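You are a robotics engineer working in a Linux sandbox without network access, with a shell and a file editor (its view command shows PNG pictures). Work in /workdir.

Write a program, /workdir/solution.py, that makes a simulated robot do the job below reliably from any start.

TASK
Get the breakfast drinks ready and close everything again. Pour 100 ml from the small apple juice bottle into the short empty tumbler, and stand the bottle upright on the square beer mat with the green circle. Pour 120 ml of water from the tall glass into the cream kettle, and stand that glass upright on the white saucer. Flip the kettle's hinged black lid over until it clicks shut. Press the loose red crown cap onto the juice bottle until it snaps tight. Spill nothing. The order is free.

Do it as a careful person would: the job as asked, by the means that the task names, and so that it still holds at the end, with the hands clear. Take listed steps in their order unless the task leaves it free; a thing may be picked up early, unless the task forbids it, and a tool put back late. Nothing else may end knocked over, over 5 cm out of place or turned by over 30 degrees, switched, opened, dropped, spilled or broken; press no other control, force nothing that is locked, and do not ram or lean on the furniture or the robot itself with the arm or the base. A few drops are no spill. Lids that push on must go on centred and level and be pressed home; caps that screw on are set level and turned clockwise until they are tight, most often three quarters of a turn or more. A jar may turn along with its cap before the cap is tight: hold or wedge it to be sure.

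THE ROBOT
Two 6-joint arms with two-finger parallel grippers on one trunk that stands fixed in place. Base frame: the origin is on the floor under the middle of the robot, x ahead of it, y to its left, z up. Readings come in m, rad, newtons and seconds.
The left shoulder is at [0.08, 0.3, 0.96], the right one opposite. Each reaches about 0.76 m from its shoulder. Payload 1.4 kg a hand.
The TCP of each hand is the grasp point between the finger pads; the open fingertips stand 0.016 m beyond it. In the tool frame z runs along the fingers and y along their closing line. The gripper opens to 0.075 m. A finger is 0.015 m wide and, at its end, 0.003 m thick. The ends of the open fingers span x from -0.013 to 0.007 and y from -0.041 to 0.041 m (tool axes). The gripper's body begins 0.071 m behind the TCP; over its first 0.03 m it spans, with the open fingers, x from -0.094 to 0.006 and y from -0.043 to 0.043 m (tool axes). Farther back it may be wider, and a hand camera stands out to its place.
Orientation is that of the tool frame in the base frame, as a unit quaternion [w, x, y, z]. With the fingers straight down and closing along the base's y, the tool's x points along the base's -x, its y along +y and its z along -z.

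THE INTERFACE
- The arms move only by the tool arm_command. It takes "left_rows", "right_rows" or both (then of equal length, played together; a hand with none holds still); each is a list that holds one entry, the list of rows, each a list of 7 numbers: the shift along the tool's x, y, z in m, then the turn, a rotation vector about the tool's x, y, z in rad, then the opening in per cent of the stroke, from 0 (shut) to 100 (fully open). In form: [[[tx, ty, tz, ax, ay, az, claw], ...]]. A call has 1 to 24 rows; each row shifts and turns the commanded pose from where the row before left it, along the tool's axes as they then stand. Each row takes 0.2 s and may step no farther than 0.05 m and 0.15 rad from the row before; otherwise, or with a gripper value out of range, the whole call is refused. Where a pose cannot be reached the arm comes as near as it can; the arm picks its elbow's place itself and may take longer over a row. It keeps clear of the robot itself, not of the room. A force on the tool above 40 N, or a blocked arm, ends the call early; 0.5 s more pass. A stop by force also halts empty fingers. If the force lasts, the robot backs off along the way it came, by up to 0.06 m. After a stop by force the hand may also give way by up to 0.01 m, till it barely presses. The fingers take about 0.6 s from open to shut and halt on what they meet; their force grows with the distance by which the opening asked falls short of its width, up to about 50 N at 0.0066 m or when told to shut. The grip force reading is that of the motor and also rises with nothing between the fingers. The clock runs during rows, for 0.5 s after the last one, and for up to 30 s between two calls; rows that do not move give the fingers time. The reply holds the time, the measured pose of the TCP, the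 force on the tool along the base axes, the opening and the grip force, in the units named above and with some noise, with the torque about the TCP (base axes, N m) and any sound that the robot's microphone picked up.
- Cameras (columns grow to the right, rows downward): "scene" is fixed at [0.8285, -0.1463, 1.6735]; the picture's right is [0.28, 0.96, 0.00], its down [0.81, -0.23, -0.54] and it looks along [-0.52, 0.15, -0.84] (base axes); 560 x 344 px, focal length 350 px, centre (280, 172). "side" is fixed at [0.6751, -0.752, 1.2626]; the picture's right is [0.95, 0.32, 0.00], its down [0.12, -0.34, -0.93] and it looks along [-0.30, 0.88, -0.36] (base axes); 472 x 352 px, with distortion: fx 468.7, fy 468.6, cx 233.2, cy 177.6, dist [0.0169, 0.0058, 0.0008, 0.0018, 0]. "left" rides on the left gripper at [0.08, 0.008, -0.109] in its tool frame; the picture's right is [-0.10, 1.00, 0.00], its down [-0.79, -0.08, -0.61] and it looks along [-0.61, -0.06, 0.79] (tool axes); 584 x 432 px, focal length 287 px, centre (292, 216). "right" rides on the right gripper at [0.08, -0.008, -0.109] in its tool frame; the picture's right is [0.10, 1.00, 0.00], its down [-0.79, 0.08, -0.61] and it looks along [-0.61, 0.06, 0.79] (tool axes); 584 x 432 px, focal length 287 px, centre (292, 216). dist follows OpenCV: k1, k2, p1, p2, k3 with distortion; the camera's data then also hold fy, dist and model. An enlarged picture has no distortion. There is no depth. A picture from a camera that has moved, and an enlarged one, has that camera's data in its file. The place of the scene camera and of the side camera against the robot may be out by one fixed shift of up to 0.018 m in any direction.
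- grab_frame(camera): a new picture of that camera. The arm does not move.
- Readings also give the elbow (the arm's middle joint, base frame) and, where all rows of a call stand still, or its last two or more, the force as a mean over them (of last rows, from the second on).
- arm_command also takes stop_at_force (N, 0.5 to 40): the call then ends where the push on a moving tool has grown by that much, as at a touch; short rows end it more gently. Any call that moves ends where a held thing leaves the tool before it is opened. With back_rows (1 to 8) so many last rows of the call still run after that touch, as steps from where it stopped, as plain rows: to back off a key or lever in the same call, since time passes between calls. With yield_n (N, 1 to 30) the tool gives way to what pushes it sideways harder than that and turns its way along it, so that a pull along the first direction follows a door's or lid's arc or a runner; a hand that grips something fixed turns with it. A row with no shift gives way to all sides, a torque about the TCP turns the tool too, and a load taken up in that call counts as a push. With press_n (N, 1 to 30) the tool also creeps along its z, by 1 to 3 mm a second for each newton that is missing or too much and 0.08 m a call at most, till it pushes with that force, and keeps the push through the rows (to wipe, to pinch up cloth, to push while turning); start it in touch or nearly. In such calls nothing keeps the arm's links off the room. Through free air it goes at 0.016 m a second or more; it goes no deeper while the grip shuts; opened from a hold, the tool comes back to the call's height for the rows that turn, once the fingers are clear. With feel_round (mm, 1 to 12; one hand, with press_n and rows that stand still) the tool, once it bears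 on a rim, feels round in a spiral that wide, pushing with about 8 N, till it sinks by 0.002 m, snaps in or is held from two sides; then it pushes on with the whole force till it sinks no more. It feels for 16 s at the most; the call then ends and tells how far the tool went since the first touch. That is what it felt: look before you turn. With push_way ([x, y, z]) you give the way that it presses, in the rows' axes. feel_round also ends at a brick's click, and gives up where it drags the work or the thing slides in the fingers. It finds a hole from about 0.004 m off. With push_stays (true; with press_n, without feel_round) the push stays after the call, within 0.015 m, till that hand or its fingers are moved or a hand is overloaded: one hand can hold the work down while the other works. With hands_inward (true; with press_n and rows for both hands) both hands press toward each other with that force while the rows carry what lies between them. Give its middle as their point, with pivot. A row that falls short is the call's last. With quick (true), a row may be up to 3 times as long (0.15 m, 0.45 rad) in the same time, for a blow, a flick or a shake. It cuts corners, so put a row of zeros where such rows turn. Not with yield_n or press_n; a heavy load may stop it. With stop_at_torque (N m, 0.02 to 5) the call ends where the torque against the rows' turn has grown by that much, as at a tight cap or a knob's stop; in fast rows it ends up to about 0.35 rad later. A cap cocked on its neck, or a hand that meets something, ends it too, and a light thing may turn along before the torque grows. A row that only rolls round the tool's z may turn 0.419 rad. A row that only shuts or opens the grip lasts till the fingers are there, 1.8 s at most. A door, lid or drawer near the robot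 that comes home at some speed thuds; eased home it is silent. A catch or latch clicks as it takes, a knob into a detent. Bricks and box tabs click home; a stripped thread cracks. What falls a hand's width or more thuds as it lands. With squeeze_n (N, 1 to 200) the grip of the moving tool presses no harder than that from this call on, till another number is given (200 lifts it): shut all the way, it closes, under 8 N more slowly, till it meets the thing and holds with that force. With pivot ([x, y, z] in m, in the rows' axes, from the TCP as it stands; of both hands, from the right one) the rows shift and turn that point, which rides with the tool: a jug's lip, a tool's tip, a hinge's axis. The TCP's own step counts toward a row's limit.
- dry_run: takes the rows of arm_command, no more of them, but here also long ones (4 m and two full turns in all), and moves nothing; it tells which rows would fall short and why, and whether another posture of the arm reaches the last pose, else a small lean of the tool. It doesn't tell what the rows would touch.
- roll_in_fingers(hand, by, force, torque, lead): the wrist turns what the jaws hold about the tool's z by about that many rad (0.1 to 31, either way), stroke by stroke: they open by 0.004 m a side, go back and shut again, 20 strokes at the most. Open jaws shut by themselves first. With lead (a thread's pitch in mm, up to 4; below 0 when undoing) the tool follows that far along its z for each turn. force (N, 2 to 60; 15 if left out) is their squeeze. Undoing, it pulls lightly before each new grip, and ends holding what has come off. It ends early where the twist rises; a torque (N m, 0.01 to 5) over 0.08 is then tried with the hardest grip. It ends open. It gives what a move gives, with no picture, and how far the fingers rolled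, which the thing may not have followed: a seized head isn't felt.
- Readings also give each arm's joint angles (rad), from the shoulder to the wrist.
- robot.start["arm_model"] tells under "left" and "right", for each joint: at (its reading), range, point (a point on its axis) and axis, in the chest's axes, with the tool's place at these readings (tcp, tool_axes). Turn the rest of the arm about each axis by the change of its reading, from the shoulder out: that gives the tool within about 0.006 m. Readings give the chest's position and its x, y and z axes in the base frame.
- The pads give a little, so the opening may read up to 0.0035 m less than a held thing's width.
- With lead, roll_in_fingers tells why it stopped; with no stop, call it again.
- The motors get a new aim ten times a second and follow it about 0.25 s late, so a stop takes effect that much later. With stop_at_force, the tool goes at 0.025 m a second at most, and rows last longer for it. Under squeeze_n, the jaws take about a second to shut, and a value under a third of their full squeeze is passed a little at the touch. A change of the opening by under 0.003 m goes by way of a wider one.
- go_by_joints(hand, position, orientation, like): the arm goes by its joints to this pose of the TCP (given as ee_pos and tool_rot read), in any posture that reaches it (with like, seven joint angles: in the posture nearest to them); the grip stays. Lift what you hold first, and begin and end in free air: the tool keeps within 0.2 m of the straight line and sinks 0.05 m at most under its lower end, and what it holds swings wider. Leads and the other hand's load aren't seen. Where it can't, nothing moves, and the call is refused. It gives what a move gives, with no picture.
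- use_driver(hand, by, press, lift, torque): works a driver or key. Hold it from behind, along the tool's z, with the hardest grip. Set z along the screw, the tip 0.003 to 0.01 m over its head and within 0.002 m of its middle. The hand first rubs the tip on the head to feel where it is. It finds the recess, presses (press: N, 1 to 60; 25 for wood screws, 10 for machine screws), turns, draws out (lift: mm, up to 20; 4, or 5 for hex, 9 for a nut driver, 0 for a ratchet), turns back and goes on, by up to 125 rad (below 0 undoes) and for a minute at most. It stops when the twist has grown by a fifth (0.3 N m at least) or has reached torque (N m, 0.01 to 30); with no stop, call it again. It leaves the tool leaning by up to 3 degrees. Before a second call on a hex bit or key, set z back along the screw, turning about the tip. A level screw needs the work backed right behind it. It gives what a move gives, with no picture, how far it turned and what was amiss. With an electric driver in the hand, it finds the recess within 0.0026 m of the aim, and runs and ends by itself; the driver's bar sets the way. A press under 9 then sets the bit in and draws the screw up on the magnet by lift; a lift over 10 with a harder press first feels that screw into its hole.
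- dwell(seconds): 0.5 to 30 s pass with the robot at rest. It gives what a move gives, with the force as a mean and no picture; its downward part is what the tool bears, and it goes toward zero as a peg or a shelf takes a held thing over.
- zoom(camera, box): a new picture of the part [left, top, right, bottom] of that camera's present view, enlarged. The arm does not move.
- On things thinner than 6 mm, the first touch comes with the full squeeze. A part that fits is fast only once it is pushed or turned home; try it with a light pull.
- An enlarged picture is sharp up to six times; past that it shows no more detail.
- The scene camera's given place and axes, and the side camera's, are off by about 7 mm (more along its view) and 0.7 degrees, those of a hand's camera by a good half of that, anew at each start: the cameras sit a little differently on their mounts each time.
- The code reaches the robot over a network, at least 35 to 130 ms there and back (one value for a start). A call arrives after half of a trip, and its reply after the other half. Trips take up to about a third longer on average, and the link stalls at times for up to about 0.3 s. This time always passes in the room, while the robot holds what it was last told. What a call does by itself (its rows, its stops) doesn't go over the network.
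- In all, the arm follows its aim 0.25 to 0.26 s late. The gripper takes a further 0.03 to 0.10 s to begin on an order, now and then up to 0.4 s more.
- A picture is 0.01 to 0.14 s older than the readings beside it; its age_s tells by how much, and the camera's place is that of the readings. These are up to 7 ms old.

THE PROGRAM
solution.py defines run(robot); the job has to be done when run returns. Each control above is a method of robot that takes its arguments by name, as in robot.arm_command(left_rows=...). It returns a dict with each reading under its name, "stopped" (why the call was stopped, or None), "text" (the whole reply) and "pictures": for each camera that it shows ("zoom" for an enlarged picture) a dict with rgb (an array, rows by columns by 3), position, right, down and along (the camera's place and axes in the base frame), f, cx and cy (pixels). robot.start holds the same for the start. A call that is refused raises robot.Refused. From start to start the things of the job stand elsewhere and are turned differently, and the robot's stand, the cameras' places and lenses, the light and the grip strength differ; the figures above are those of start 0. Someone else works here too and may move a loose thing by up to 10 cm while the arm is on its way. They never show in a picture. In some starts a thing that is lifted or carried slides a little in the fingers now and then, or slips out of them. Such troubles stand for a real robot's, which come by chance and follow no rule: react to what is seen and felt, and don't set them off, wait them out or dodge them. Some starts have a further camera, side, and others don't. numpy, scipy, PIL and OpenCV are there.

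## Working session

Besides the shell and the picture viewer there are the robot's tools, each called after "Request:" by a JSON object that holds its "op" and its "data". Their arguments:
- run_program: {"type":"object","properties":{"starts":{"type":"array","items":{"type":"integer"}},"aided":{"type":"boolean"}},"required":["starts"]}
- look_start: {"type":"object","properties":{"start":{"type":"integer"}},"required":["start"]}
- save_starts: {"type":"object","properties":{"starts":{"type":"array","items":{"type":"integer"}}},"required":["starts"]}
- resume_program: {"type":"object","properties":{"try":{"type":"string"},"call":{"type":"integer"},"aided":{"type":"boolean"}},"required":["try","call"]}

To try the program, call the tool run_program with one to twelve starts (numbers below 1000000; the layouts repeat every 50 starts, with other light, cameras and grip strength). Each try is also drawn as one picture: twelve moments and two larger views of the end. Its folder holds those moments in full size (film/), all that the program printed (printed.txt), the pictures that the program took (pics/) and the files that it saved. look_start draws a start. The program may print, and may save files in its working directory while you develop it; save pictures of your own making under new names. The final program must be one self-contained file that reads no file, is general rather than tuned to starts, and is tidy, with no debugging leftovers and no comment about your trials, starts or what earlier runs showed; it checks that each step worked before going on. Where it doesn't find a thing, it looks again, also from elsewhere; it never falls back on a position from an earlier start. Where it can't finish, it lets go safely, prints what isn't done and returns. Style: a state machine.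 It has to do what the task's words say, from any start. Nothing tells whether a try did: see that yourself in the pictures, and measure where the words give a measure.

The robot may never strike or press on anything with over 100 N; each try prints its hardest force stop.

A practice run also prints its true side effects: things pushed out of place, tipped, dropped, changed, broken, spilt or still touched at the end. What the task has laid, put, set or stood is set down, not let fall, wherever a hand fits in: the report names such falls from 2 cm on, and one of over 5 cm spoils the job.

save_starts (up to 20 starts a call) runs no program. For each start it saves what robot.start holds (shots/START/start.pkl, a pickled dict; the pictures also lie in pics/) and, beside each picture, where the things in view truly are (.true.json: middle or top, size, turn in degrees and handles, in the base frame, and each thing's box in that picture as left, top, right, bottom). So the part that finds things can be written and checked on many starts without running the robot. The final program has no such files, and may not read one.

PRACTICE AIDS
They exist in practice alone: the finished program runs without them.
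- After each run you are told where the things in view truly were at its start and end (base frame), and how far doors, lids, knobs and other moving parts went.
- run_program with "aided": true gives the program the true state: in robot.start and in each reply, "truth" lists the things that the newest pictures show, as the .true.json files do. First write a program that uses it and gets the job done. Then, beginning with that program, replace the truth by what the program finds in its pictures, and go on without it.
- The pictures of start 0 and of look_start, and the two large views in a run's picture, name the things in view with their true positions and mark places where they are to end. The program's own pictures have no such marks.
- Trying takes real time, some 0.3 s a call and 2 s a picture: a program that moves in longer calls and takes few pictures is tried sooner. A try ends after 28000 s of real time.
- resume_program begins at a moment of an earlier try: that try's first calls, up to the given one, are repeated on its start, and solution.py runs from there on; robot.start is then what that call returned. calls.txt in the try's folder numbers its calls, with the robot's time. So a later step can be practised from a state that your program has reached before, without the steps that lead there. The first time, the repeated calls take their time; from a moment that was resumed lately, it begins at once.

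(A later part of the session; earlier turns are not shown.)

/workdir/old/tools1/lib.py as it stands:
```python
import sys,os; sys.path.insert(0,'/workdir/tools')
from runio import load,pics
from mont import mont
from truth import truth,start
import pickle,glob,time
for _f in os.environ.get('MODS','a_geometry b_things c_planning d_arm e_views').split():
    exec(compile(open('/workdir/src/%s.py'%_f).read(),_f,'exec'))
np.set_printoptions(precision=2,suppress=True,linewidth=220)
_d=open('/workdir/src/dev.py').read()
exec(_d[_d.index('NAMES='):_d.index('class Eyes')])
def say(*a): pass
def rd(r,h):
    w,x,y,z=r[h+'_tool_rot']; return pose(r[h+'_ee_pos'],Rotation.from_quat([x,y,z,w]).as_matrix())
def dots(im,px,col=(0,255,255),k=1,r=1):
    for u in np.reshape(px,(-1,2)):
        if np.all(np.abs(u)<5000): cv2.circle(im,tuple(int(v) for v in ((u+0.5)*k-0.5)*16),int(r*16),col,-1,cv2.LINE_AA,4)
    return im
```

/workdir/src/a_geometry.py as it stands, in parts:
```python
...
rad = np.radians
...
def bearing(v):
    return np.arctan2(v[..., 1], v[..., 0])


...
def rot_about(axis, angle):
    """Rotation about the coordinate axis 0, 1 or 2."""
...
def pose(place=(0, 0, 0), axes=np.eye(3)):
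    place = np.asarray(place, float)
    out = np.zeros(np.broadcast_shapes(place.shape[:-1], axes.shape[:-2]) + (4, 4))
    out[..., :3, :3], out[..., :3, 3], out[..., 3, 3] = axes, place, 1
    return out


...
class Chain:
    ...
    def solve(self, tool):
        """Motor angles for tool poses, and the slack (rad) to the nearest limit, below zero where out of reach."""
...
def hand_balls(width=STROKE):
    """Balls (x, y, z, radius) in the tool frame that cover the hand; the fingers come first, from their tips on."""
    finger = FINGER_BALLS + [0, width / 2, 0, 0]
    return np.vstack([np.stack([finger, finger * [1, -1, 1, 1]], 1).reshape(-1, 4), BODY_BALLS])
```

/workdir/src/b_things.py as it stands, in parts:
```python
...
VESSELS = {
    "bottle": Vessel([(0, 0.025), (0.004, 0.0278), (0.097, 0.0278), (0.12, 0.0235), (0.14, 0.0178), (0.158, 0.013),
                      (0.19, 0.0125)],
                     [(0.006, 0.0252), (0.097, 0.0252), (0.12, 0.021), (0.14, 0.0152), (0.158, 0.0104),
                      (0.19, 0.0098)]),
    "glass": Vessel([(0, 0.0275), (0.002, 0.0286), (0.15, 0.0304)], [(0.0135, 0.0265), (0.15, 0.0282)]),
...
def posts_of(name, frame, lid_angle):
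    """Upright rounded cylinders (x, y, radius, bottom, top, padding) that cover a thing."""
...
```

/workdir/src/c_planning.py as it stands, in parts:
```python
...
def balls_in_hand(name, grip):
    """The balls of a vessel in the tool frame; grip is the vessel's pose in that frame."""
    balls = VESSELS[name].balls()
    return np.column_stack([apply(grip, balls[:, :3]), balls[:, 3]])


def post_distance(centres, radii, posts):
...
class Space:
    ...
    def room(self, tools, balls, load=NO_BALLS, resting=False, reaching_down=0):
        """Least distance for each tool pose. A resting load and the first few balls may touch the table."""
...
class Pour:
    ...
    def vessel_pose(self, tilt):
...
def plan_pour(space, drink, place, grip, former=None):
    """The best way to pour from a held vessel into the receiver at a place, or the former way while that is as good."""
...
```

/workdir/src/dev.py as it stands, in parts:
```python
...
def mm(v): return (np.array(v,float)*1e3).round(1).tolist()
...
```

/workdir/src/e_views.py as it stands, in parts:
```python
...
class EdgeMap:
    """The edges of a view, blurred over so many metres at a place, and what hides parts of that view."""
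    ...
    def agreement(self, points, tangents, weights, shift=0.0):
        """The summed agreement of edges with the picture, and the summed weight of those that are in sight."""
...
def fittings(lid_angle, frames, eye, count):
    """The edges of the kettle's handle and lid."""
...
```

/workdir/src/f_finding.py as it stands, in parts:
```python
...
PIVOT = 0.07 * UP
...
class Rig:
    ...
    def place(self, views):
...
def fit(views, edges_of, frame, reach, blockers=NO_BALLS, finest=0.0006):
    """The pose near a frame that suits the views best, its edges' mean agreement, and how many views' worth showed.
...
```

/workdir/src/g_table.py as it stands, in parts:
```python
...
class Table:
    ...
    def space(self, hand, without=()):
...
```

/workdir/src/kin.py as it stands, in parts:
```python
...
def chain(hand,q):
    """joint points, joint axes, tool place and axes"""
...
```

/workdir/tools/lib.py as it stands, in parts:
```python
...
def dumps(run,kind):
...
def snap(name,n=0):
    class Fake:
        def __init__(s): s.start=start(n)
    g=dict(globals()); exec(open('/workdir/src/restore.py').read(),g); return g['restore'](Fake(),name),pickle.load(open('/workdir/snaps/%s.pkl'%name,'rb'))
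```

```bash
cd /workdir && cat src/e_views.py; grep -nE "kettle" runs/047_start101/out.txt | cut -c1-190 | head -50
```

```text
# ---------------------------------------------------------------------------------------------------------------
# Pictures. A thing is where the edges that it would show agree best with the edges in the pictures.
# ---------------------------------------------------------------------------------------------------------------

class View:
    """A picture with its camera. Pixel coordinates count from the middle of the first pixel."""

    def __init__(self, name, picture):
        self.name, self.rgb = name, np.ascontiguousarray(picture["rgb"], np.uint8)
        left, _, right = np.linalg.svd(np.column_stack([picture["right"], picture["down"], picture["along"]]))
        self.given = self.camera = pose(picture["position"], left @ right)
        self.focal, self.centre = picture["f"], np.array([picture["cx"], picture["cy"]]) - 0.5
        self.size = np.array(self.rgb.shape[1::-1])
        self.joints, self.on_tool, self.robot_balls = None, None, NO_BALLS

    def local(self, points):
        return (points - self.camera[:3, 3]) @ self.camera[:3, :3]

    def project(self, points):
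        local = self.local(points)
        return self.centre + self.focal * local[..., :2] / np.maximum(local[..., 2:], 1e-3)

    def scale(self, points):
        """Pixels to a metre at these points."""
        return self.focal / np.maximum(self.local(points)[..., 2], 0.05)

    def on_plane(self, pixels, height):
        flat = (pixels - self.centre) / self.focal
        rays = np.concatenate([flat, np.ones_like(flat[..., :1])], -1) @ self.camera[:3, :3].T
        return self.camera[:3, 3] + rays * (height - self.camera[2, 3]) / np.minimum(rays[..., 2:], -1e-3)

    def inside(self, pixels, margin=2):
        return ((pixels >= margin) & (pixels <= self.size - 1 - margin)).all(-1)

    def depths(self, balls):
        """For each pixel, how far the camera sees before one of the balls gets in its way."""
        depths = np.full(self.rgb.shape[:2], 9, np.float32)
        centres = self.local(balls[:, :3])
        ring = heading(np.arange(16) * np.pi / 8)
        for centre, radius in sorted(zip(centres, balls[:, 3]), key=lambda ball: -ball[0][2]):
            if centre[2] > radius + 0.01:
                first = unit(np.cross(centre, [0.01, 1, 0]))
                edge = centre + radius * ring @ [first, np.cross(unit(centre), first), centre]
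                pixels = np.clip(self.centre + self.focal * edge[:, :2] / edge[:, 2:], -9999, 9999)
                cv2.fillConvexPoly(depths, pixels.round().astype(np.int32), centre[2] - radius / 2)
        return depths

    def grain(self, blur):
        """The direction of the edge at each pixel as a vector of twice its angle, of length one for a plain edge."""
        image = cv2.GaussianBlur(self.rgb.astype(np.float32), (0, 0), float(np.clip(blur / 2, 0.6, 1.5)))
        dx, dy = cv2.Scharr(image, -1, 1, 0, scale=1 / 32), cv2.Scharr(image, -1, 0, 1, scale=1 / 32)
        xx, yy, xy = (cv2.transform(product, np.ones((1, 3))) for product in (dx * dx, dy * dy, dx * dy))
        power = xx + yy
        power += 6 * np.percentile(power[::4, ::4], 40) + 1
        return cv2.GaussianBlur(np.dstack([(yy - xx) / power, -2 * xy / power]), (0, 0), max(0.5, blur))


def sample(image, pixels):
    flat = pixels.reshape(-1, 2).astype(np.float32)
    padded = np.resize(flat, (len(flat) // 4096 + 1, min(len(flat), 4096), 2))
    values = cv2.remap(image, padded, None, cv2.INTER_LINEAR, borderMode=cv2.BORDER_REPLICATE)
    return values.reshape((-1,) + image.shape[2:])[:len(flat)].reshape(pixels.shape[:-1] + image.shape[2:])


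class EdgeMap:
    """The edges of a view, blurred over so many metres at a place, and what hides parts of that view."""

    def __init__(self, view, place, blur, blockers=NO_BALLS):
        depths = view.depths(np.vstack([view.robot_balls, blockers]))
        self.view, self.layers = view, np.dstack([view.grain(blur * view.scale(place)), depths])

    def agreement(self, points, tangents, weights, shift=0.0):
        """The summed agreement of edges with the picture, and the summed weight of those that are in sight."""
        view = self.view
        local, along = view.local(points), tangents @ view.camera[:3, :3]
        depth = np.maximum(local[..., 2:], 1e-3)
        flat = local[..., :2] / depth
        pixels = view.centre + view.focal * flat + shift
        u, v = np.moveaxis(along[..., :2] - flat * along[..., 2:], -1, 0)
        cosine, sine, free = np.moveaxis(sample(self.layers, pixels), -1, 0)
        seen = weights * view.inside(pixels) * (local[..., 2] > 0.03) * (local[..., 2] < free)
        return (seen * (cosine * (u * u - v * v) + sine * 2 * u * v) / (u * u + v * v + 1e-9)).sum(-1), seen.sum(-1)


DISCS = {"cap": (CAP_RADIUS, CAP_HEIGHT / 2), "mat": (MAT_CIRCLE, MAT_HEIGHT), "saucer": (SAUCER_RADIUS, SAUCER_HEIGHT)}


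def circle(radius, height, angles):
    """Points, tangents and weights of a circle about the z axis."""
    outward = heading(angles)
    return radius * outward + height * UP, np.cross(UP, outward), np.ones(np.shape(angles))


def joined(frames, parts):
    """Edges given in parts in a thing's own axes, as one set in the base frame."""
    points, tangents, weights = (np.concatenate(arrays, axis) for arrays, axis in zip(zip(*parts), (-2, -2, -1)))
    return apply(frames, points), tangents @ np.swapaxes(frames[..., :3, :3], -1, -2), weights


def seen_from(frames, eye):
    return (eye - frames[..., :3, 3])[..., None, :] @ frames[..., :3, :3]


def outline(name, frames, eye, count):
    """Points, tangents and weights of the edges that a thing shows to an eye, for each of its poses."""
    eye = seen_from(frames, eye)
    facing, away = bearing(eye), np.hypot(eye[..., 0], eye[..., 1])
    turns = facing + (np.arange(count) + 0.5) * 2 * np.pi / count
    if name == "cap":
        parts = [circle(CAP_RADIUS, (np.cos(turns - facing) < 0)[..., None] * (CAP_HEIGHT - 0.001), turns)]
    elif name in DISCS:
        parts = [circle(*DISCS[name], turns)]
    else:
        vessel = VESSELS[name]
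        heights = (np.arange(count // 2) + 0.5) * vessel.height / (count // 2)
        radii = vessel.outer_radius(heights)
        slopes = (vessel.outer_radius(heights + 0.003) - vessel.outer_radius(heights - 0.003)) / 0.006
        cosine = (radii - slopes * (heights - eye[..., 2])) / away
        parts = []
        for side in (-1, 1):
            outward = heading(facing + side * np.arccos(np.clip(cosine, -1, 1)))
            parts.append((radii[:, None] * outward + heights[:, None] * UP, slopes[:, None] * outward + UP,
                          (np.abs(cosine) < 1) * 1.0))
        foot = facing + np.linspace(-1.2, 1.2, count // 3)
        parts += [circle(vessel.mouth - 0.001, vessel.height, turns), circle(*vessel.outer[1, ::-1], foot)]
    return joined(frames, parts)


def fittings(lid_angle, frames, eye, count):
    """The edges of the kettle's handle and lid."""
    eye = seen_from(frames, eye)
    middles = np.concatenate([np.linspace(a, b, count // 8, endpoint=False) for a, b in zip(HANDLE[:-1], HANDLE[1:])])
    along = np.gradient(middles, axis=0) + 0 * eye
    across = HANDLE_RADIUS * unit(np.cross(along, eye - middles))
    points, tangents, weights = circle(LID_RADIUS, LID_TOP / 2, np.arange(count) * 2 * np.pi / count + 0 * eye[..., 0])
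    lid = joined(lid_frame(np.eye(4), lid_angle), [(points - [LID_MIDDLE, 0, 0], tangents, weights)])
    return joined(frames, [(middles + side * across, along, np.ones(along.shape[:-1])) for side in (-1, 1)] + [lid])


def mouth_ring(frames, eye, count):
    bottle, turns = VESSELS["bottle"], np.arange(count) * 2 * np.pi / count + 0 * seen_from(frames, eye)[..., 0]
    return joined(frames, [circle(radius, 0, turns) for radius in (bottle.mouth, bottle.bores[-1])])


def tint(name, rgb):
    """Above zero where a pixel has the colour of the cap, of the mat's circle or of the saucer."""
    red, green, blue = np.moveaxis(rgb.astype(np.float32), -1, 0)
    if name == "cap":
        return (red - 1.6 * green - np.abs(green - blue) * 1.5 - 12) / (red + 30)
    if name == "mat":
        return (green - np.maximum(red, blue)) / (green + 30) - 0.07
    return np.minimum(blue / (red + 1) - 0.82, (np.minimum(green, blue) - 150) / 200)


def spot_disc(view, name):
    """The place on the table of the roundest patch that has a disc's colour and size, or None."""
    radius, height = DISCS[name]
    mask = (tint(name, cv2.GaussianBlur(view.rgb, (0, 0), 0.8)) > 0).astype(np.uint8)
    best, best_share = None, 0.72
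    for contour in cv2.findContours(mask, cv2.RETR_EXTERNAL, cv2.CHAIN_APPROX_NONE)[0]:
        if len(contour) >= 10 and view.inside(contour[:, 0], 1).all():
            points = view.on_plane(contour[:, 0], TABLE_Z + height)[:, :2].astype(np.float32)
            middle, extent = cv2.minEnclosingCircle(points)
            if 0.7 < extent / radius < 1.4 and 0.1 < middle[0] < 0.9 and abs(middle[1]) < 0.6:
                share = cv2.contourArea(points) / (np.pi * extent ** 2)
                if share > best_share:
                    best, best_share = np.array([*middle, TABLE_Z]), share
    return best
3:[28]       locate kettle  ['scene', 'left', 'left', 'left', 'left', 'left', 'right', 'right', 'right', 'right', 'right'] reach 0.34 moved [5.6, -215.6, 0.0] q 0.62 seen 6.58 err None
7:[35]    survey fitting 0.94 of 47 {'cap': None, 'mat': None, 'saucer': None, 'kettle': None, 'glass': None, 'tumbler': None, 'bottle': None}
17:[44]       locate kettle  ['scene'] reach 0.035 moved [0.8, 2.0, 0.0] q 0.81 seen 1.00 err None
18:[44]       presence kettle q 0.81 seen 1.00 ratio 1.00
44:[68]       locate kettle  ['scene'] reach 0.035 moved [0.8, 2.0, 0.0] q 0.80 seen 1.00 err None
45:[68]       presence kettle q 0.79 seen 1.00 ratio 1.00
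73:[86]       locate kettle  ['scene'] reach 0.035 moved [0.8, 2.0, 0.0] q 0.81 seen 1.00 err None
74:[86]       presence kettle q 0.80 seen 1.00 ratio 1.00
104:[105]       locate kettle  ['scene'] reach 0.035 moved [0.8, 2.0, 0.0] q 0.81 seen 1.00 err None
105:[105]       presence kettle q 0.80 seen 1.00 ratio 1.00
137:[129]       locate kettle  ['scene'] reach 0.035 moved [0.8, 2.0, 0.0] q 0.81 seen 1.00 err None
138:[129]       presence kettle q 0.80 seen 1.00 ratio 1.00
159:[141]       locate kettle  ['scene'] reach 0.035 moved [0.8, 2.0, 0.0] q 0.81 seen 1.00 err None
160:[141]       presence kettle q 0.80 seen 1.00 ratio 1.00
250:[196]       locate kettle  ['scene'] reach 0.035 moved [0.8, 2.0, 0.0] q 0.82 seen 1.00 err None
251:[196]       presence kettle q 0.81 seen 1.00 ratio 1.00
260:[200]       locate kettle  ['scene'] reach 0.035 moved [0.8, 2.0, 0.0] q 0.81 seen 1.00 err None
261:[200]       presence kettle q 0.81 seen 1.00 ratio 1.00
285:[216]       locate kettle  ['scene'] reach 0.035 moved [0.8, 2.0, 0.0] q 0.81 seen 1.00 err None
286:[216]       presence kettle q 0.80 seen 1.00 ratio 1.00
294:[220]       locate kettle  ['scene'] reach 0.035 moved [-9.6, 2.0, 0.0] q 0.57 seen 0.37 err None
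295:[220]       presence kettle q 0.65 seen 0.31 ratio 0.96
296:[221]    lookout kettle right merit -0.62 [ 0.3741 -0.371   1.0387]
298:[223]       locate kettle  ['scene', 'right'] reach 0.13 moved [-3.0, -1.8, 0.0] q 0.74 seen 1.03 err None
299:[225]       locate kettle  ['scene', 'right', 'scene', 'right'] reach 0.008 moved [0.0, -1.2, 0.0] q 0.69 seen 2.11 err None
300:[225]       found kettle q 0.73 seen 2.11
304:[229]       locate kettle  ['scene'] reach 0.035 moved [3.2, 4.6, 0.0] q 0.80 seen 0.43 err None
305:[229]       presence kettle q 0.79 seen 0.43 ratio 0.99
319:[239]       locate kettle  ['scene'] reach 0.035 moved [-20.0, 0.0, 0.0] q 0.46 seen 0.39 err None
320:[239]       presence kettle q 0.82 seen 0.24 ratio 1.11
340:[252]       locate kettle  ['scene'] reach 0.035 moved [3.8, 5.0, 0.0] q 0.80 seen 1.00 err None
341:[252]       presence kettle q 0.79 seen 1.00 ratio 1.00
349:[256]       locate kettle  ['scene'] reach 0.035 moved [-6.6, -2.0, 0.0] q 0.55 seen 0.32 err None
350:[256]       presence kettle q 0.83 seen 0.23 ratio 1.05
351:[257]    lookout kettle right merit -0.62 [ 0.392  -0.3662  1.0168]
353:[259]       locate kettle  ['scene', 'right'] reach 0.13 moved [-1.2, 1.4, 0.0] q 0.70 seen 1.03 err None
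354:[261]       locate kettle  ['scene', 'right', 'scene', 'right'] reach 0.008 moved [0.0, 0.0, 0.0] q 0.68 seen 2.04 err None
355:[261]       found kettle q 0.71 seen 2.07
358:[264]       locate kettle  ['scene'] reach 0.035 moved [4.4, 3.2, 0.0] q 0.81 seen 0.43 err None
359:[264]       presence kettle q 0.80 seen 0.43 ratio 1.00
377:[278]       locate kettle  ['scene'] reach 0.035 moved [3.6, 2.8, 0.0] q 0.75 seen 0.26 err None
378:[278]       presence kettle q 0.87 seen 0.26 ratio 1.00
415:[305]       locate kettle  ['scene'] reach 0.035 moved [4.8, 3.4, 0.0] q 0.81 seen 1.00 err None
416:[305]       presence kettle q 0.80 seen 1.00 ratio 1.00
435:[318]       locate kettle  ['scene'] reach 0.035 moved [4.8, 3.4, 0.0] q 0.81 seen 1.00 err None
436:[318]       presence kettle q 0.80 seen 1.00 ratio 1.00
462:[336]       locate kettle  ['scene'] reach 0.035 moved [4.8, 3.4, 0.0] q 0.81 seen 1.00 err None
463:[336]       presence kettle q 0.80 seen 1.00 ratio 1.00
471:[340]       locate kettle  ['scene'] reach 0.035 moved [32.0, -35.6, 0.0] q 0.16 seen 1.00 err None
472:[340]       presence kettle q -0.02 seen 1.00 ratio -0.15
```

```bash
cd /workdir && cat > /tmp/y1.py <<'EOF'
exec(open('/workdir/tools/lib.py').read())
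import sys
for e in dumps('047_start101','locate'):
    if e['name']!='kettle' or e['call'] not in (28,44,220,223,225,259,261,305): continue
    V=e['views']; b=e['blockers']
    frame,ag,seen=fit(V,partial(outline,'kettle'),pose(e['around']),[*e['reach'],0,0,0,0],b)
    f2,q,s=fit(V,partial(fittings,e['lid']),frame,[0,0,0,0,0,np.pi*PIVOT[2]],b)
    ys=rad(np.arange(-180,180,5.0)); fr=frame@pose(axes=rot_about(2,ys)); tot=np.zeros((2,len(ys)))
    for v in V:
        em=EdgeMap(v,frame[:3,3],0.0028,b); P=fittings(e['lid'],fr,v.camera[:3,3],48); tot+=np.array(em.agreement(*P))/P[2].shape[-1]
    i=np.abs(ys-rad(23)).argmin()
    print(e['call'],[v.name for v in V],frame[:3,3]*1e3,'yaw %.1f q %.2f seen %.2f'%(np.degrees(bearing(f2[:3,0])),q,s),'coarse best %.0f sc %.2f seen %.2f | true sc %.2f seen %.2f'%(np.degrees(ys[tot[0].argmax()]),tot[0].max(),tot[1][tot[0].argmax()],tot[0][i],tot[1][i]))
EOF
OMP_NUM_THREADS=1 python3 /tmp/y1.py
```

```text
28 ['scene', 'left', 'left', 'left', 'left', 'left', 'right', 'right', 'right', 'right', 'right'] [ 525.6 -155.6  746. ] yaw 26.5 q 0.28 seen 5.86 coarse best 25 sc 1.62 seen 5.85 | true sc 1.62 seen 5.85
44 ['scene'] [ 523.88 -154.34  746.  ] yaw 20.1 q 0.27 seen 1.00 coarse best 20 sc 0.25 seen 1.00 | true sc 0.24 seen 1.00
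220 ['scene'] [ 513.48 -154.34  746.  ] yaw -126.5 q 0.16 seen 0.61 coarse best -125 sc 0.08 seen 0.58 | true sc 0.02 seen 0.11
223 ['scene', 'right'] [ 520.08 -158.14  746.  ] yaw -52.1 q 0.18 seen 0.98 coarse best -50 sc 0.14 seen 0.98 | true sc 0.10 seen 0.68
225 ['scene', 'right', 'scene', 'right'] [ 520.08 -159.34  746.  ] yaw -51.6 q 0.18 seen 1.95 coarse best -50 sc 0.28 seen 1.95 | true sc 0.20 seen 1.38
259 ['scene', 'right'] [ 518.88 -157.94  746.  ] yaw -48.8 q 0.23 seen 0.92 coarse best -50 sc 0.15 seen 0.93 | true sc 0.09 seen 0.70
261 ['scene', 'right', 'scene', 'right'] [ 518.88 -157.94  746.  ] yaw -48.8 q 0.22 seen 1.85 coarse best -50 sc 0.32 seen 1.88 | true sc 0.18 seen 1.40
305 ['scene'] [ 523.68 -154.54  746.  ] yaw 20.1 q 0.27 seen 1.00 coarse best 20 sc 0.25 seen 1.00 | true sc 0.24 seen 1.00
```

```bash
cd /workdir && grep -vE "locate|stops so far|lift |lower |press " runs/047_start119/out.txt | grep -vE "presence (kettle|glass|bottle)" | cut -c1-170 | sed -n 1,95p; cat tools/plantest.py src/restore.py
```

```text
[0] STATE withdraw survey t 0.0
[4] STATE survey survey t 7.9
[35]    survey fitting 0.94 of 52 {'cap': None, 'mat': None, 'saucer': None, 'kettle': None, 'glass': None, 'tumbler': None, 'bottle': None}
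[36]    lookout bottle right merit -0.13 [0.4078 0.1025 0.9422]
[41]       level bottle  ['scene', 'right'] 0.1193 219.2 ml q 0.60 seen 2.00 rival 0.54
[42]    lookout glass left merit -0.13 [0.3124 0.004  0.9429]
[45]       level glass  ['scene', 'left'] 0.0985 195.1 ml q 0.74 seen 2.00 rival 0.30
[45]    order bottle [24.4, 32.1]
[45]    order glass [32.1, 25.0]
[45] STATE clear_hands survey t 85.2
[45] STATE choose survey t 85.2
[45] STATE check_drink glass t 85.2
[48]       presence tumbler q 0.73 seen 1.00 ratio 1.00
[49]    standing off by [192.3] true None
[49] STATE take_vessel glass t 85.2
[50]    plan glass left [32.1] [4.9, 0.0, 109.1] pitch 10
[58]    grasp glass width 0.0597 tool err [0.8, -0.5, -0.0]
[58] STATE lift_vessel glass t 104.7
[64]       grip glass  swing 0 slide 0 q 0.69 seen 0.92 err None
[64] STATE carry_to_receiver glass t 108.8
[66]       presence tumbler q 0.73 seen 1.00 ratio 1.00
[67]    pour plan [31.3] way/turn [ 52. -88.] [54.6, 13.4]
[68] STATE pour_pulse glass t 113.2
[74]    before ready: tool err [-0.4, 0.2, 5.0] tilt miss -0.12
[75]    ready: tool err [0.3, 0.1, 1.7] tilt miss -0.20 true err None
[75]    PULSE glass start 54.0 peak 79.07 rows 23 error 0.00 expect 90.0 from 195.1
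[78]       grip glass  swing 0 slide 0 q 0.65 seen 0.94 err None
[80]       level glass  ['scene'] 0.0615 108.3 ml q 0.69 seen 0.90 rival 0.39
[80]    POURED glass 86.8 (expected 90.0) error now -0.29
[80] STATE carry_to_receiver glass t 129.8
[82]       presence tumbler q 0.73 seen 1.00 ratio 1.00
[83]    pour plan [31.3] way/turn [ 52. -88.] [54.6, 13.4]
[84] STATE pour_pulse glass t 131.3
[93]    before ready: tool err [-0.1, -0.0, 6.9] tilt miss -0.13
[94]    ready: tool err [0.2, 0.0, 0.9] tilt miss -0.15 true err None
[94]    PULSE glass start 65.7 peak 82.80 rows 13 error -0.29 expect 33.2 from 108.3
[97]       grip glass  swing 0 slide 0 q 0.67 seen 0.94 err None
[99]       level glass  ['scene'] 0.0475 76.2 ml q 0.64 seen 1.00 rival 0.66
[99]    POURED glass 118.9 (expected 120.0) error now -0.35
[99] STATE carry_to_stand glass t 148.6
[101]       presence tumbler q 0.73 seen 1.00 ratio 1.00
[102]    stand plan [34.7]
[104]       grip glass  swing 0 slide 0 q 0.60 seen 0.94 err None
[105]       presence saucer q 0.89 seen 0.83 ratio 0.99
[112]    down: tool err [1.4, -2.3, 6.0] true err None
[114] STATE clear_hands glass t 160.5
[116] STATE choose glass t 167.9
[116] STATE check_drink glass t 167.9
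[118]       presence tumbler q 0.73 seen 1.00 ratio 1.00
[121]    lookout glass right merit -0.13 [ 0.262  -0.2941  0.95  ]
[124]    lookout glass left merit -0.22 [ 0.2897 -0.1861  0.9465]
[129]       level glass  ['scene', 'right', 'left'] 0.0465 73.9 ml q 0.71 seen 3.00 rival 0.42
[129]    CHECKED glass 121.17764499124172 was 118.9
[129]    standing off by [5.9] true None
[129] STATE clear_hands glass t 190.0
[129] STATE choose glass t 190.0
[129] STATE shut_lid lid t 190.0
[131]       presence tumbler q 0.73 seen 1.00 ratio 1.00
[133]    lid plan right [26.5, 37.1]
[139]    REPLY arm_command None ['heard: click']
[142] STATE clear_hands lid t 204.2
[143] STATE choose lid t 207.6
[143] STATE check_drink bottle t 207.6
[145]       presence tumbler q 0.73 seen 1.00 ratio 1.00
[147]    standing off by [206.3] true None
[147] STATE take_vessel bottle t 207.6
[148]       presence tumbler q 0.73 seen 1.00 ratio 1.00
[148]    plan bottle right [25.0] [4.7, 0.0, 80.2] pitch 21
[159]    grasp bottle width 0.055 tool err [0.0, 0.6, -0.8]
[159] STATE lift_vessel bottle t 223.3
[165]       grip bottle  swing 0 slide 0 q 0.62 seen 0.88 err None
[165] STATE carry_to_receiver bottle t 227.3
[167]       presence tumbler q 0.73 seen 1.00 ratio 1.00
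[168]    pour plan [13.0] way/turn [-18.  75.] [34.8, -7.4]
[169] STATE pour_pulse bottle t 230.8
[170]       presence tumbler q 0.74 seen 1.00 ratio 1.00
[172]       presence tumbler q 0.74 seen 1.00 ratio 1.00
[175]    before ready: tool err [-0.6, 0.9, 3.3] tilt miss -0.33
[176]    ready: tool err [0.2, -0.3, -2.4] tilt miss 0.10 true err None
[176]    PULSE bottle start 69.2 peak 88.55 rows 22 error 0.00 expect 72.0 from 219.2
[179]       grip bottle  swing -2 slide 0 q 0.52 seen 0.93 err None
[181]       level tumbler  ['scene'] 0.0325 63.7 ml q 0.78 seen 1.00 rival 0.62
[181]    POURED bottle 63.7 (expected 66.0) error now -0.16
[181] STATE carry_to_receiver bottle t 249.2
[183]       presence tumbler q 0.70 seen 1.00 ratio 0.98
[184]    pour plan [-10.6] way/turn [-18.  82.] [33.4, -7.4]
[185] STATE pour_pulse bottle t 251.8
[186]       presence tumbler q 0.70 seen 1.00 ratio 0.98
[188]       presence tumbler q 0.69 seen 1.00 ratio 0.98
[193]    before ready: tool err [-0.3, 0.9, 3.5] tilt miss -0.18
[194]    ready: tool err [0.9, 0.7, 3.2] tilt miss 0.06 true err None
[194]    PULSE bottle start 75.2 peak 90.56 rows 15 error -0.16 expect 36.3 from 155.4
[197]       grip bottle  swing -4 slide 0 q 0.45 seen 0.88 err None
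[199]       level tumbler  ['scene'] 0.0400 92.1 ml q 0.80 seen 1.00 rival 0.42
[199]    POURED bottle 92.1 (expected 97.5) error now -0.38
exec(open('/workdir/tools/lib.py').read())
class Fake:
    def __init__(s,n): s.start=start(n)
def setup(n):
    J=Job(Fake(n)); T=J.table
    for h,a in J.arms.items(): a.motors=PARKED[h]; a.goal=a.tool; a.width=a.opening=0.0
    for k,f in things_of(truth(n)).items(): f[2,3]=TABLE_Z; T.note(k,f)
    return J,T
def leg(T,h,a,b,balls,load=NO_BALLS):
    sp=T.space(h); p=sp.route(a,b,balls,load)
    return 'NONE' if p is None else '%d'%(sp.room(p,balls,load).min()*1e3)
if __name__=='__main__':
  for n in range(int(sys.argv[1]),35,int(sys.argv[2])):
    t0=time.time(); J,T=setup(n); J.order_parts(); line='%2d'%n
    for part in J.to_do[1:]:
        if part in J.drinks:
            d=J.drinks[part]; m,h,g=plan_transfer(T,d); park=J.arms[h].goal
            t1,a1,m1=plan_stand(T.space(h,[part]),part,T.place(part),g); r=[leg(T,h,park,shifted(t1,a1),hand_balls())]; T.things.pop(part)
            P=plan_pour(T.space(h),d,T.place(d.receiver),g); m2=P.merit; up=(P.vessel_pose(np.zeros(1))@np.linalg.inv(g))[0]
            t3,a3,m3=plan_stand(T.space(h,[d.stand]),part,T.seat(d.stand),g); hb,ld=hand_balls(0.06),balls_in_hand(part,g)
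            r+=[leg(T,h,shifted(t1,HOVER*UP),up,hb,ld),leg(T,h,up,shifted(t3,HOVER*UP),hb,ld)]; T.note(part,pose(T.seat(d.stand))); r.append(leg(T,h,shifted(t3,a3),park,hand_balls()))
            line+=' | %s%s p%2.0f %2.0f %2.0f %2.0f t%4.0f g%3.0f [%s]'%(part[0],h[0],np.degrees(np.arcsin(-g[2,2])),m1*1e3,m2*1e3,m3*1e3,np.degrees(P.turn),P.gap*1e3,' '.join(r))
        elif part=='cap':
            m,h,g=plan_capping(T); (t1,m1),(t2,m2)=plan_cap(T.space(h,['cap']),T.place('cap'),g),plan_cap(T.space(h,['cap','bottle']),T.place('bottle')+0.19*UP,g); park=J.arms[h].goal; hb=hand_balls(0.05)
            r=[leg(T,h,park,shifted(t1,0.05*UP),hb)]; T.things.pop('cap'); r+=[leg(T,h,shifted(t1,0.05*UP),shifted(t2,0.045*UP),hb),leg(T,h,shifted(t2,0.04*UP),park,hb)]
            line+=' | c%s p%2.0f %2.0f %2.0f [%s]'%(h[0],np.degrees(np.arccos(-g[2,2])),m1*1e3,m2*1e3,' '.join(r))
        else:
            K=T.things['kettle']; c,m,h=max([(*plan_lid(T.space(h,['lid']),K),h) for h in SIDE],key=lambda x:x[1]); park=J.arms[h].goal
            r=[leg(T,h,park,lid_stroke(K,c,LID_BEHIND),hand_balls(0))]; T.lid_angle=0.0; r.append(leg(T,h,lid_stroke(K,c,rad(70)),park,hand_balls(0)))
            line+=' | l%s %2.0f [%s]'%(h[0],m*1e3,' '.join(r))
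    print(line,'%.0fs'%(time.time()-t0),flush=True)


def restore(robot,name):
    S=pickle.load(open('/workdir/snaps/%s.pkl'%name,'rb')); TRUE.update(S['true'])
    J=Job.__new__(Job); pics=robot.start.setdefault('pictures',{})
    for c,v in S['lenses'].items():
        pics.setdefault(c,dict(rgb=v['rgb'],right=v['given'][:3,0],down=v['given'][:3,1],along=v['given'][:3,2],position=v['given'][:3,3],f=v['focal'],cx=v['centre'][0]+0.5,cy=v['centre'][1]+0.5))
    J.__init__(robot); T=J.table; T.rig=Rig(*S['rig']); vars(T).update(S['table']); vars(J).update(S['job'])
    for c,v in S['lenses'].items(): vars(T.lenses[c]).update(v)
    for h,a in S['arms'].items(): vars(J.arms[h]).update(a); J.arms[h].chain=T.rig.chains[h]
    for n,d in S['drinks'].items(): vars(J.drinks[n]).update(d)
    J.arm=J.arms[S['arm']]; J.drink=J.drinks.get(S['drink'])
    if S['pour']: J.pour=Pour(J.drink,*S['pour'])
    return J
```

```bash
cd /workdir && (OMP_NUM_THREADS=1 python3 tools/probe.py 047_start119 168; OMP_NUM_THREADS=1 python3 tools/probe.py 047_start119 184) 2>&1 | tail -3; ls runs/047_start119 | head -20
```

```text
saved ['f', 'views_round', 'close_views', 'confirm', 'review', 'carry_to_receiver', 'run', 'probe', '<module>', 'J']
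saved ['f', 'views_round', 'close_views', 'confirm', 'review', 'carry_to_receiver', 'run', 'probe', '<module>', 'J']
calls.txt
dump.pkl
film
film.png
log.pkl
out.txt
pics
printed.txt
solution.py
```

```bash
cd /workdir && cat > /tmp/p1.py <<'EOF'
exec(open('/workdir/tools/lib.py').read())
J,S=snap('047_start119_168'); T=J.table; arm=J.arm; d=J.drink
for n,f in T.things.items(): print(n,mm(f[:3,3]),'%.0f'%np.degrees(bearing(f[:3,0])))
print('source',J.source)
sp=T.space(arm.hand)
t0=time.time(); P=plan_pour(sp,d,T.place('tumbler'),arm.grip); print(P.merit,np.degrees(P.choice[[0,1,4]]),P.choice[2:4],time.time()-t0)
tilts=rad(np.array([0,23,46,57,69,75,82,89,96.]))
tools=P.vessel_pose(tilts)@np.linalg.inv(arm.grip)
balls,load=hand_balls(2*VESSELS['bottle'].radius),balls_in_hand('bottle',arm.grip)
j,sl=sp.chain.solve(tools)
for t,tool,jj,s in zip(tilts,tools,j,sl):
    c,r=sp.chain.balls(jj[None],np.vstack([balls,load])); out=[]
    for n,f in T.things.items():
        po=posts_of(n,f,T.lid_angle)
        if po:
            dd=[post_distance(c[:,[k]],r[[k]],po)[0] for k in range(len(r))]; k=int(np.argmin(dd))
            if dd[k]<0.06: out.append('%s %.0f (#%d)'%(n,dd[k]*1e3,k))
    print('%.0f'%np.degrees(t),'room %.1f slack %.2f'%(1e3*sp.room(tool[None],balls,load)[0],s),np.degrees(jj).round(),out, len(balls),len(load))
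for count in (4000,16000,60000):
    _s=search
    search=lambda m,l,h,c,_s=_s,count=count:_s(m,l,h,count)
    P=plan_pour(sp,d,T.place('tumbler'),arm.grip); print(count,P.merit,np.degrees(P.choice[[0,1,4]]),P.choice[2:4]); search=_s
EOF
OMP_NUM_THREADS=1 python3 /tmp/p1.py; sed -n 95,185p src/a_geometry.py
```

```text
cap [298.5, 58.3, 746.0] 0
mat [273.7, 203.0, 746.0] 0
saucer [279.6, -239.2, 746.0] 0
kettle [532.1, -161.5, 746.0] -14
tumbler [536.3, 264.1, 746.0] 0
glass [282.5, -244.3, 752.0] 0
source [0.48 0.16 0.75]
0.013011439009129233 [-17.79  74.84 -26.14] [ 0.03 -0.01] 0.2740333080291748
0 room 24.9 slack 0.12 [ 73.  62.  39.  14. -38.  18.] [] 29 22
23 room 24.3 slack 0.12 [ 63.  61.  39.  20. -11.  30.] [] 29 22
46 room 23.1 slack 0.12 [55. 66. 39. 16. 15. 41.] [] 29 22
57 room 21.6 slack 0.11 [51. 71. 38. 10. 26. 48.] [] 29 22
69 room 10.9 slack 0.10 [49. 79. 37. -2. 37. 59.] ['tumbler 11 (#11)'] 29 22
75 room 9.7 slack 0.10 [48. 79. 38. -4. 39. 65.] ['tumbler 10 (#11)'] 29 22
82 room 9.3 slack 0.11 [48. 79. 38. -6. 42. 72.] ['tumbler 9 (#11)'] 29 22
89 room 9.9 slack 0.12 [ 48.  80.  39. -10.  44.  80.] ['tumbler 10 (#11)'] 29 22
96 room 11.8 slack 0.10 [ 48.  80.  37. -13.  47.  89.] ['tumbler 12 (#11)'] 29 22
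4000 0.013011439009129233 [-17.79  74.84 -26.14] [ 0.03 -0.01]
16000 0.030506205035494654 [-23.89  89.52   1.83] [ 0.07 -0.  ]
60000 0.03065571567880014 [-18.11  89.99  -2.41] [ 0.06 -0.  ]
    for a, b in zip(path[:-1], path[1:]):
        distance, angle = gap_between(a, b)
        count = max(1, int(np.ceil(max(distance / step, angle / turn))))
        out.append(blend(a, b, np.arange(1, count + 1) / count))
    return np.concatenate(out)


# ---------------------------------------------------------------------------------------------------------------
# The arms. Angles: base yaw, shoulder, elbow, wrist pitch, wrist yaw, roll, with the same signs for both arms.
# ---------------------------------------------------------------------------------------------------------------

SIDE = {"left": 1.0, "right": -1.0}
UPPER_ARM, FOREARM, FOREARM_BEND, WRIST_LINK = 0.264, 0.2522, 0.2402, 0.074
WRIST_TO_TCP = np.array([0.044, 0.0, 0.1663])
JOINT_LOW = np.array([-1.9, -1.536, 0.035, -1.536, -1.536, -2.06])
JOINT_HIGH = np.array([1.9, 2.06, 3.05, 1.536, 1.536, 2.06])
STROKE = 0.075
NO_BALLS = np.zeros((0, 4))
FINGER_END = 0.016
FINGER_BALLS = np.array([[-0.002, 0.001, 0.008, 0.009], [-0.006, 0.003, -0.008, 0.012],
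                         [-0.010, 0.006, -0.028, 0.017], [-0.010, 0.011, -0.055, 0.019],
                         [-0.040, 0.010, -0.056, 0.018], [-0.076, 0.009, -0.069, 0.019]])
BODY_BALLS = np.array([[x, y, -0.085, 0.018] for x in (-0.011, -0.044, -0.077) for y in (-0.028, 0.0, 0.028)]
                      + [[-0.044, 0, z, 0.033] for z in (-0.115, -0.145, -0.175)]
                      + [[x, 0, -0.123, 0.011] for x in (0.0, 0.02, 0.04, 0.06)] + [[0.083, 0, -0.121, 0.022]])
ROUGH_HAND = np.array([[0, 0, -0.03, 0.06], [-0.04, 0, -0.1, 0.07], [0.07, 0, -0.12, 0.04]])
WRIST_BALLS = np.array([[-0.066, 0, 0.07, 0.046], [-0.03, 0, 0.03, 0.036], [0, 0, 0, 0.046]])


class Chain:
    """The links of one arm. offsets: by how much each joint truly stands beyond its motor's angle."""

    def __init__(self, hand, offsets=np.zeros(6), shift=np.zeros(3)):
        self.base, self.offsets = np.array([0.06, 0.3 * SIDE[hand], 0.96]) + shift, offsets

    def solve(self, tool):
        """Motor angles for tool poses, and the slack (rad) to the nearest limit, below zero where out of reach."""
        axes = tool[..., :3, :3]
        wrist = tool[..., :3, 3] - axes @ WRIST_TO_TCP - self.base
        yaw, radius = bearing(wrist), np.hypot(wrist[..., 0], wrist[..., 1])
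        local = rot_about(2, -yaw) @ axes
        sideways = np.arcsin(np.clip(local[..., 1, 2], -1, 1))
        pitch = np.pi / 2 + np.arctan2(-local[..., 2, 2], local[..., 0, 2])
        pitch = np.where(pitch < -0.5, pitch + 2 * np.pi, pitch)
        out, up = radius - 0.02 - WRIST_LINK * np.sin(pitch), wrist[..., 2] - WRIST_LINK * np.cos(pitch)
        cosine = (out ** 2 + up ** 2 - UPPER_ARM ** 2 - FOREARM ** 2) / (2 * UPPER_ARM * FOREARM)
        bend = np.arccos(np.clip(cosine, -1, 1))
        shoulder = np.arctan2(out, up) - np.arctan2(FOREARM * np.sin(bend), UPPER_ARM + FOREARM * np.cos(bend))
        elbow = bend + FOREARM_BEND
        roll = bearing((rot_about(0, sideways) @ rot_about(1, -pitch) @ local)[..., :, 0])
        joints = np.stack([yaw, shoulder, elbow, pitch - shoulder - elbow, sideways, roll], -1) - self.offsets
        slack = np.minimum(joints - JOINT_LOW, JOINT_HIGH - joints).min(-1)
        return joints, np.minimum.reduce([slack, (0.97 - cosine) * 2, (radius - 0.07) * 5, 1.4 - np.abs(sideways)])

    def joints(self, tool):
        return self.solve(tool)[0]

    def links(self, joints):
        """Shoulder and elbow places, the frame of the wrist link, and the tool pose."""
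        joints = joints + self.offsets
        plane = rot_about(2, joints[..., 0])
        upper, fore, pitch = np.moveaxis(np.cumsum(joints[..., 1:4], -1), -1, 0)
        shoulder = self.base + 0.02 * plane[..., 0]
        elbow = shoulder + UPPER_ARM * (plane @ rot_about(1, upper))[..., 2]
        wrist = pose(elbow + FOREARM * (plane @ rot_about(1, fore - FOREARM_BEND))[..., 2], plane @ rot_about(1, pitch))
        axes = wrist[..., :3, :3] @ rot_about(0, -joints[..., 4]) @ rot_about(2, joints[..., 5])
        tcp = wrist[..., :3, 3] + WRIST_LINK * wrist[..., :3, 2] + axes @ WRIST_TO_TCP
        return shoulder, elbow, wrist, pose(tcp, axes)

    def tool(self, joints):
        return self.links(joints)[3]

    def lever_arms(self, joints, point):
        """How fast a point on the tool rises with each joint."""
        nudged = joints[..., None, :] + 1e-4 * np.vstack([np.zeros(6), np.eye(6)])
        heights = apply(self.tool(nudged), [point])[..., 0, 2]
        return (heights[..., 1:] - heights[..., :1]) / 1e-4

    def balls(self, joints, on_tool):
        """Centres and radii of the balls that cover what rides on the tool, the wrist, the forearm and the elbow."""
        _, elbow, wrist, tool = self.links(joints)
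        shares = np.linspace(0, 0.8, 5)[:, None]
        forearm = elbow[..., None, :] * (1 - shares) + wrist[..., None, :3, 3] * shares
        centres = np.concatenate([apply(tool, on_tool[:, :3]), apply(wrist, WRIST_BALLS[:, :3]), forearm], -2)
        return centres, np.concatenate([on_tool[:, 3], WRIST_BALLS[:, 3], np.full(len(shares), 0.052)])


def hand_balls(width=STROKE):
    """Balls (x, y, z, radius) in the tool frame that cover the hand; the fingers come first, from their tips on."""
    finger = FINGER_BALLS + [0, width / 2, 0, 0]
    return np.vstack([np.stack([finger, finger * [1, -1, 1, 1]], 1).reshape(-1, 4), BODY_BALLS])
```

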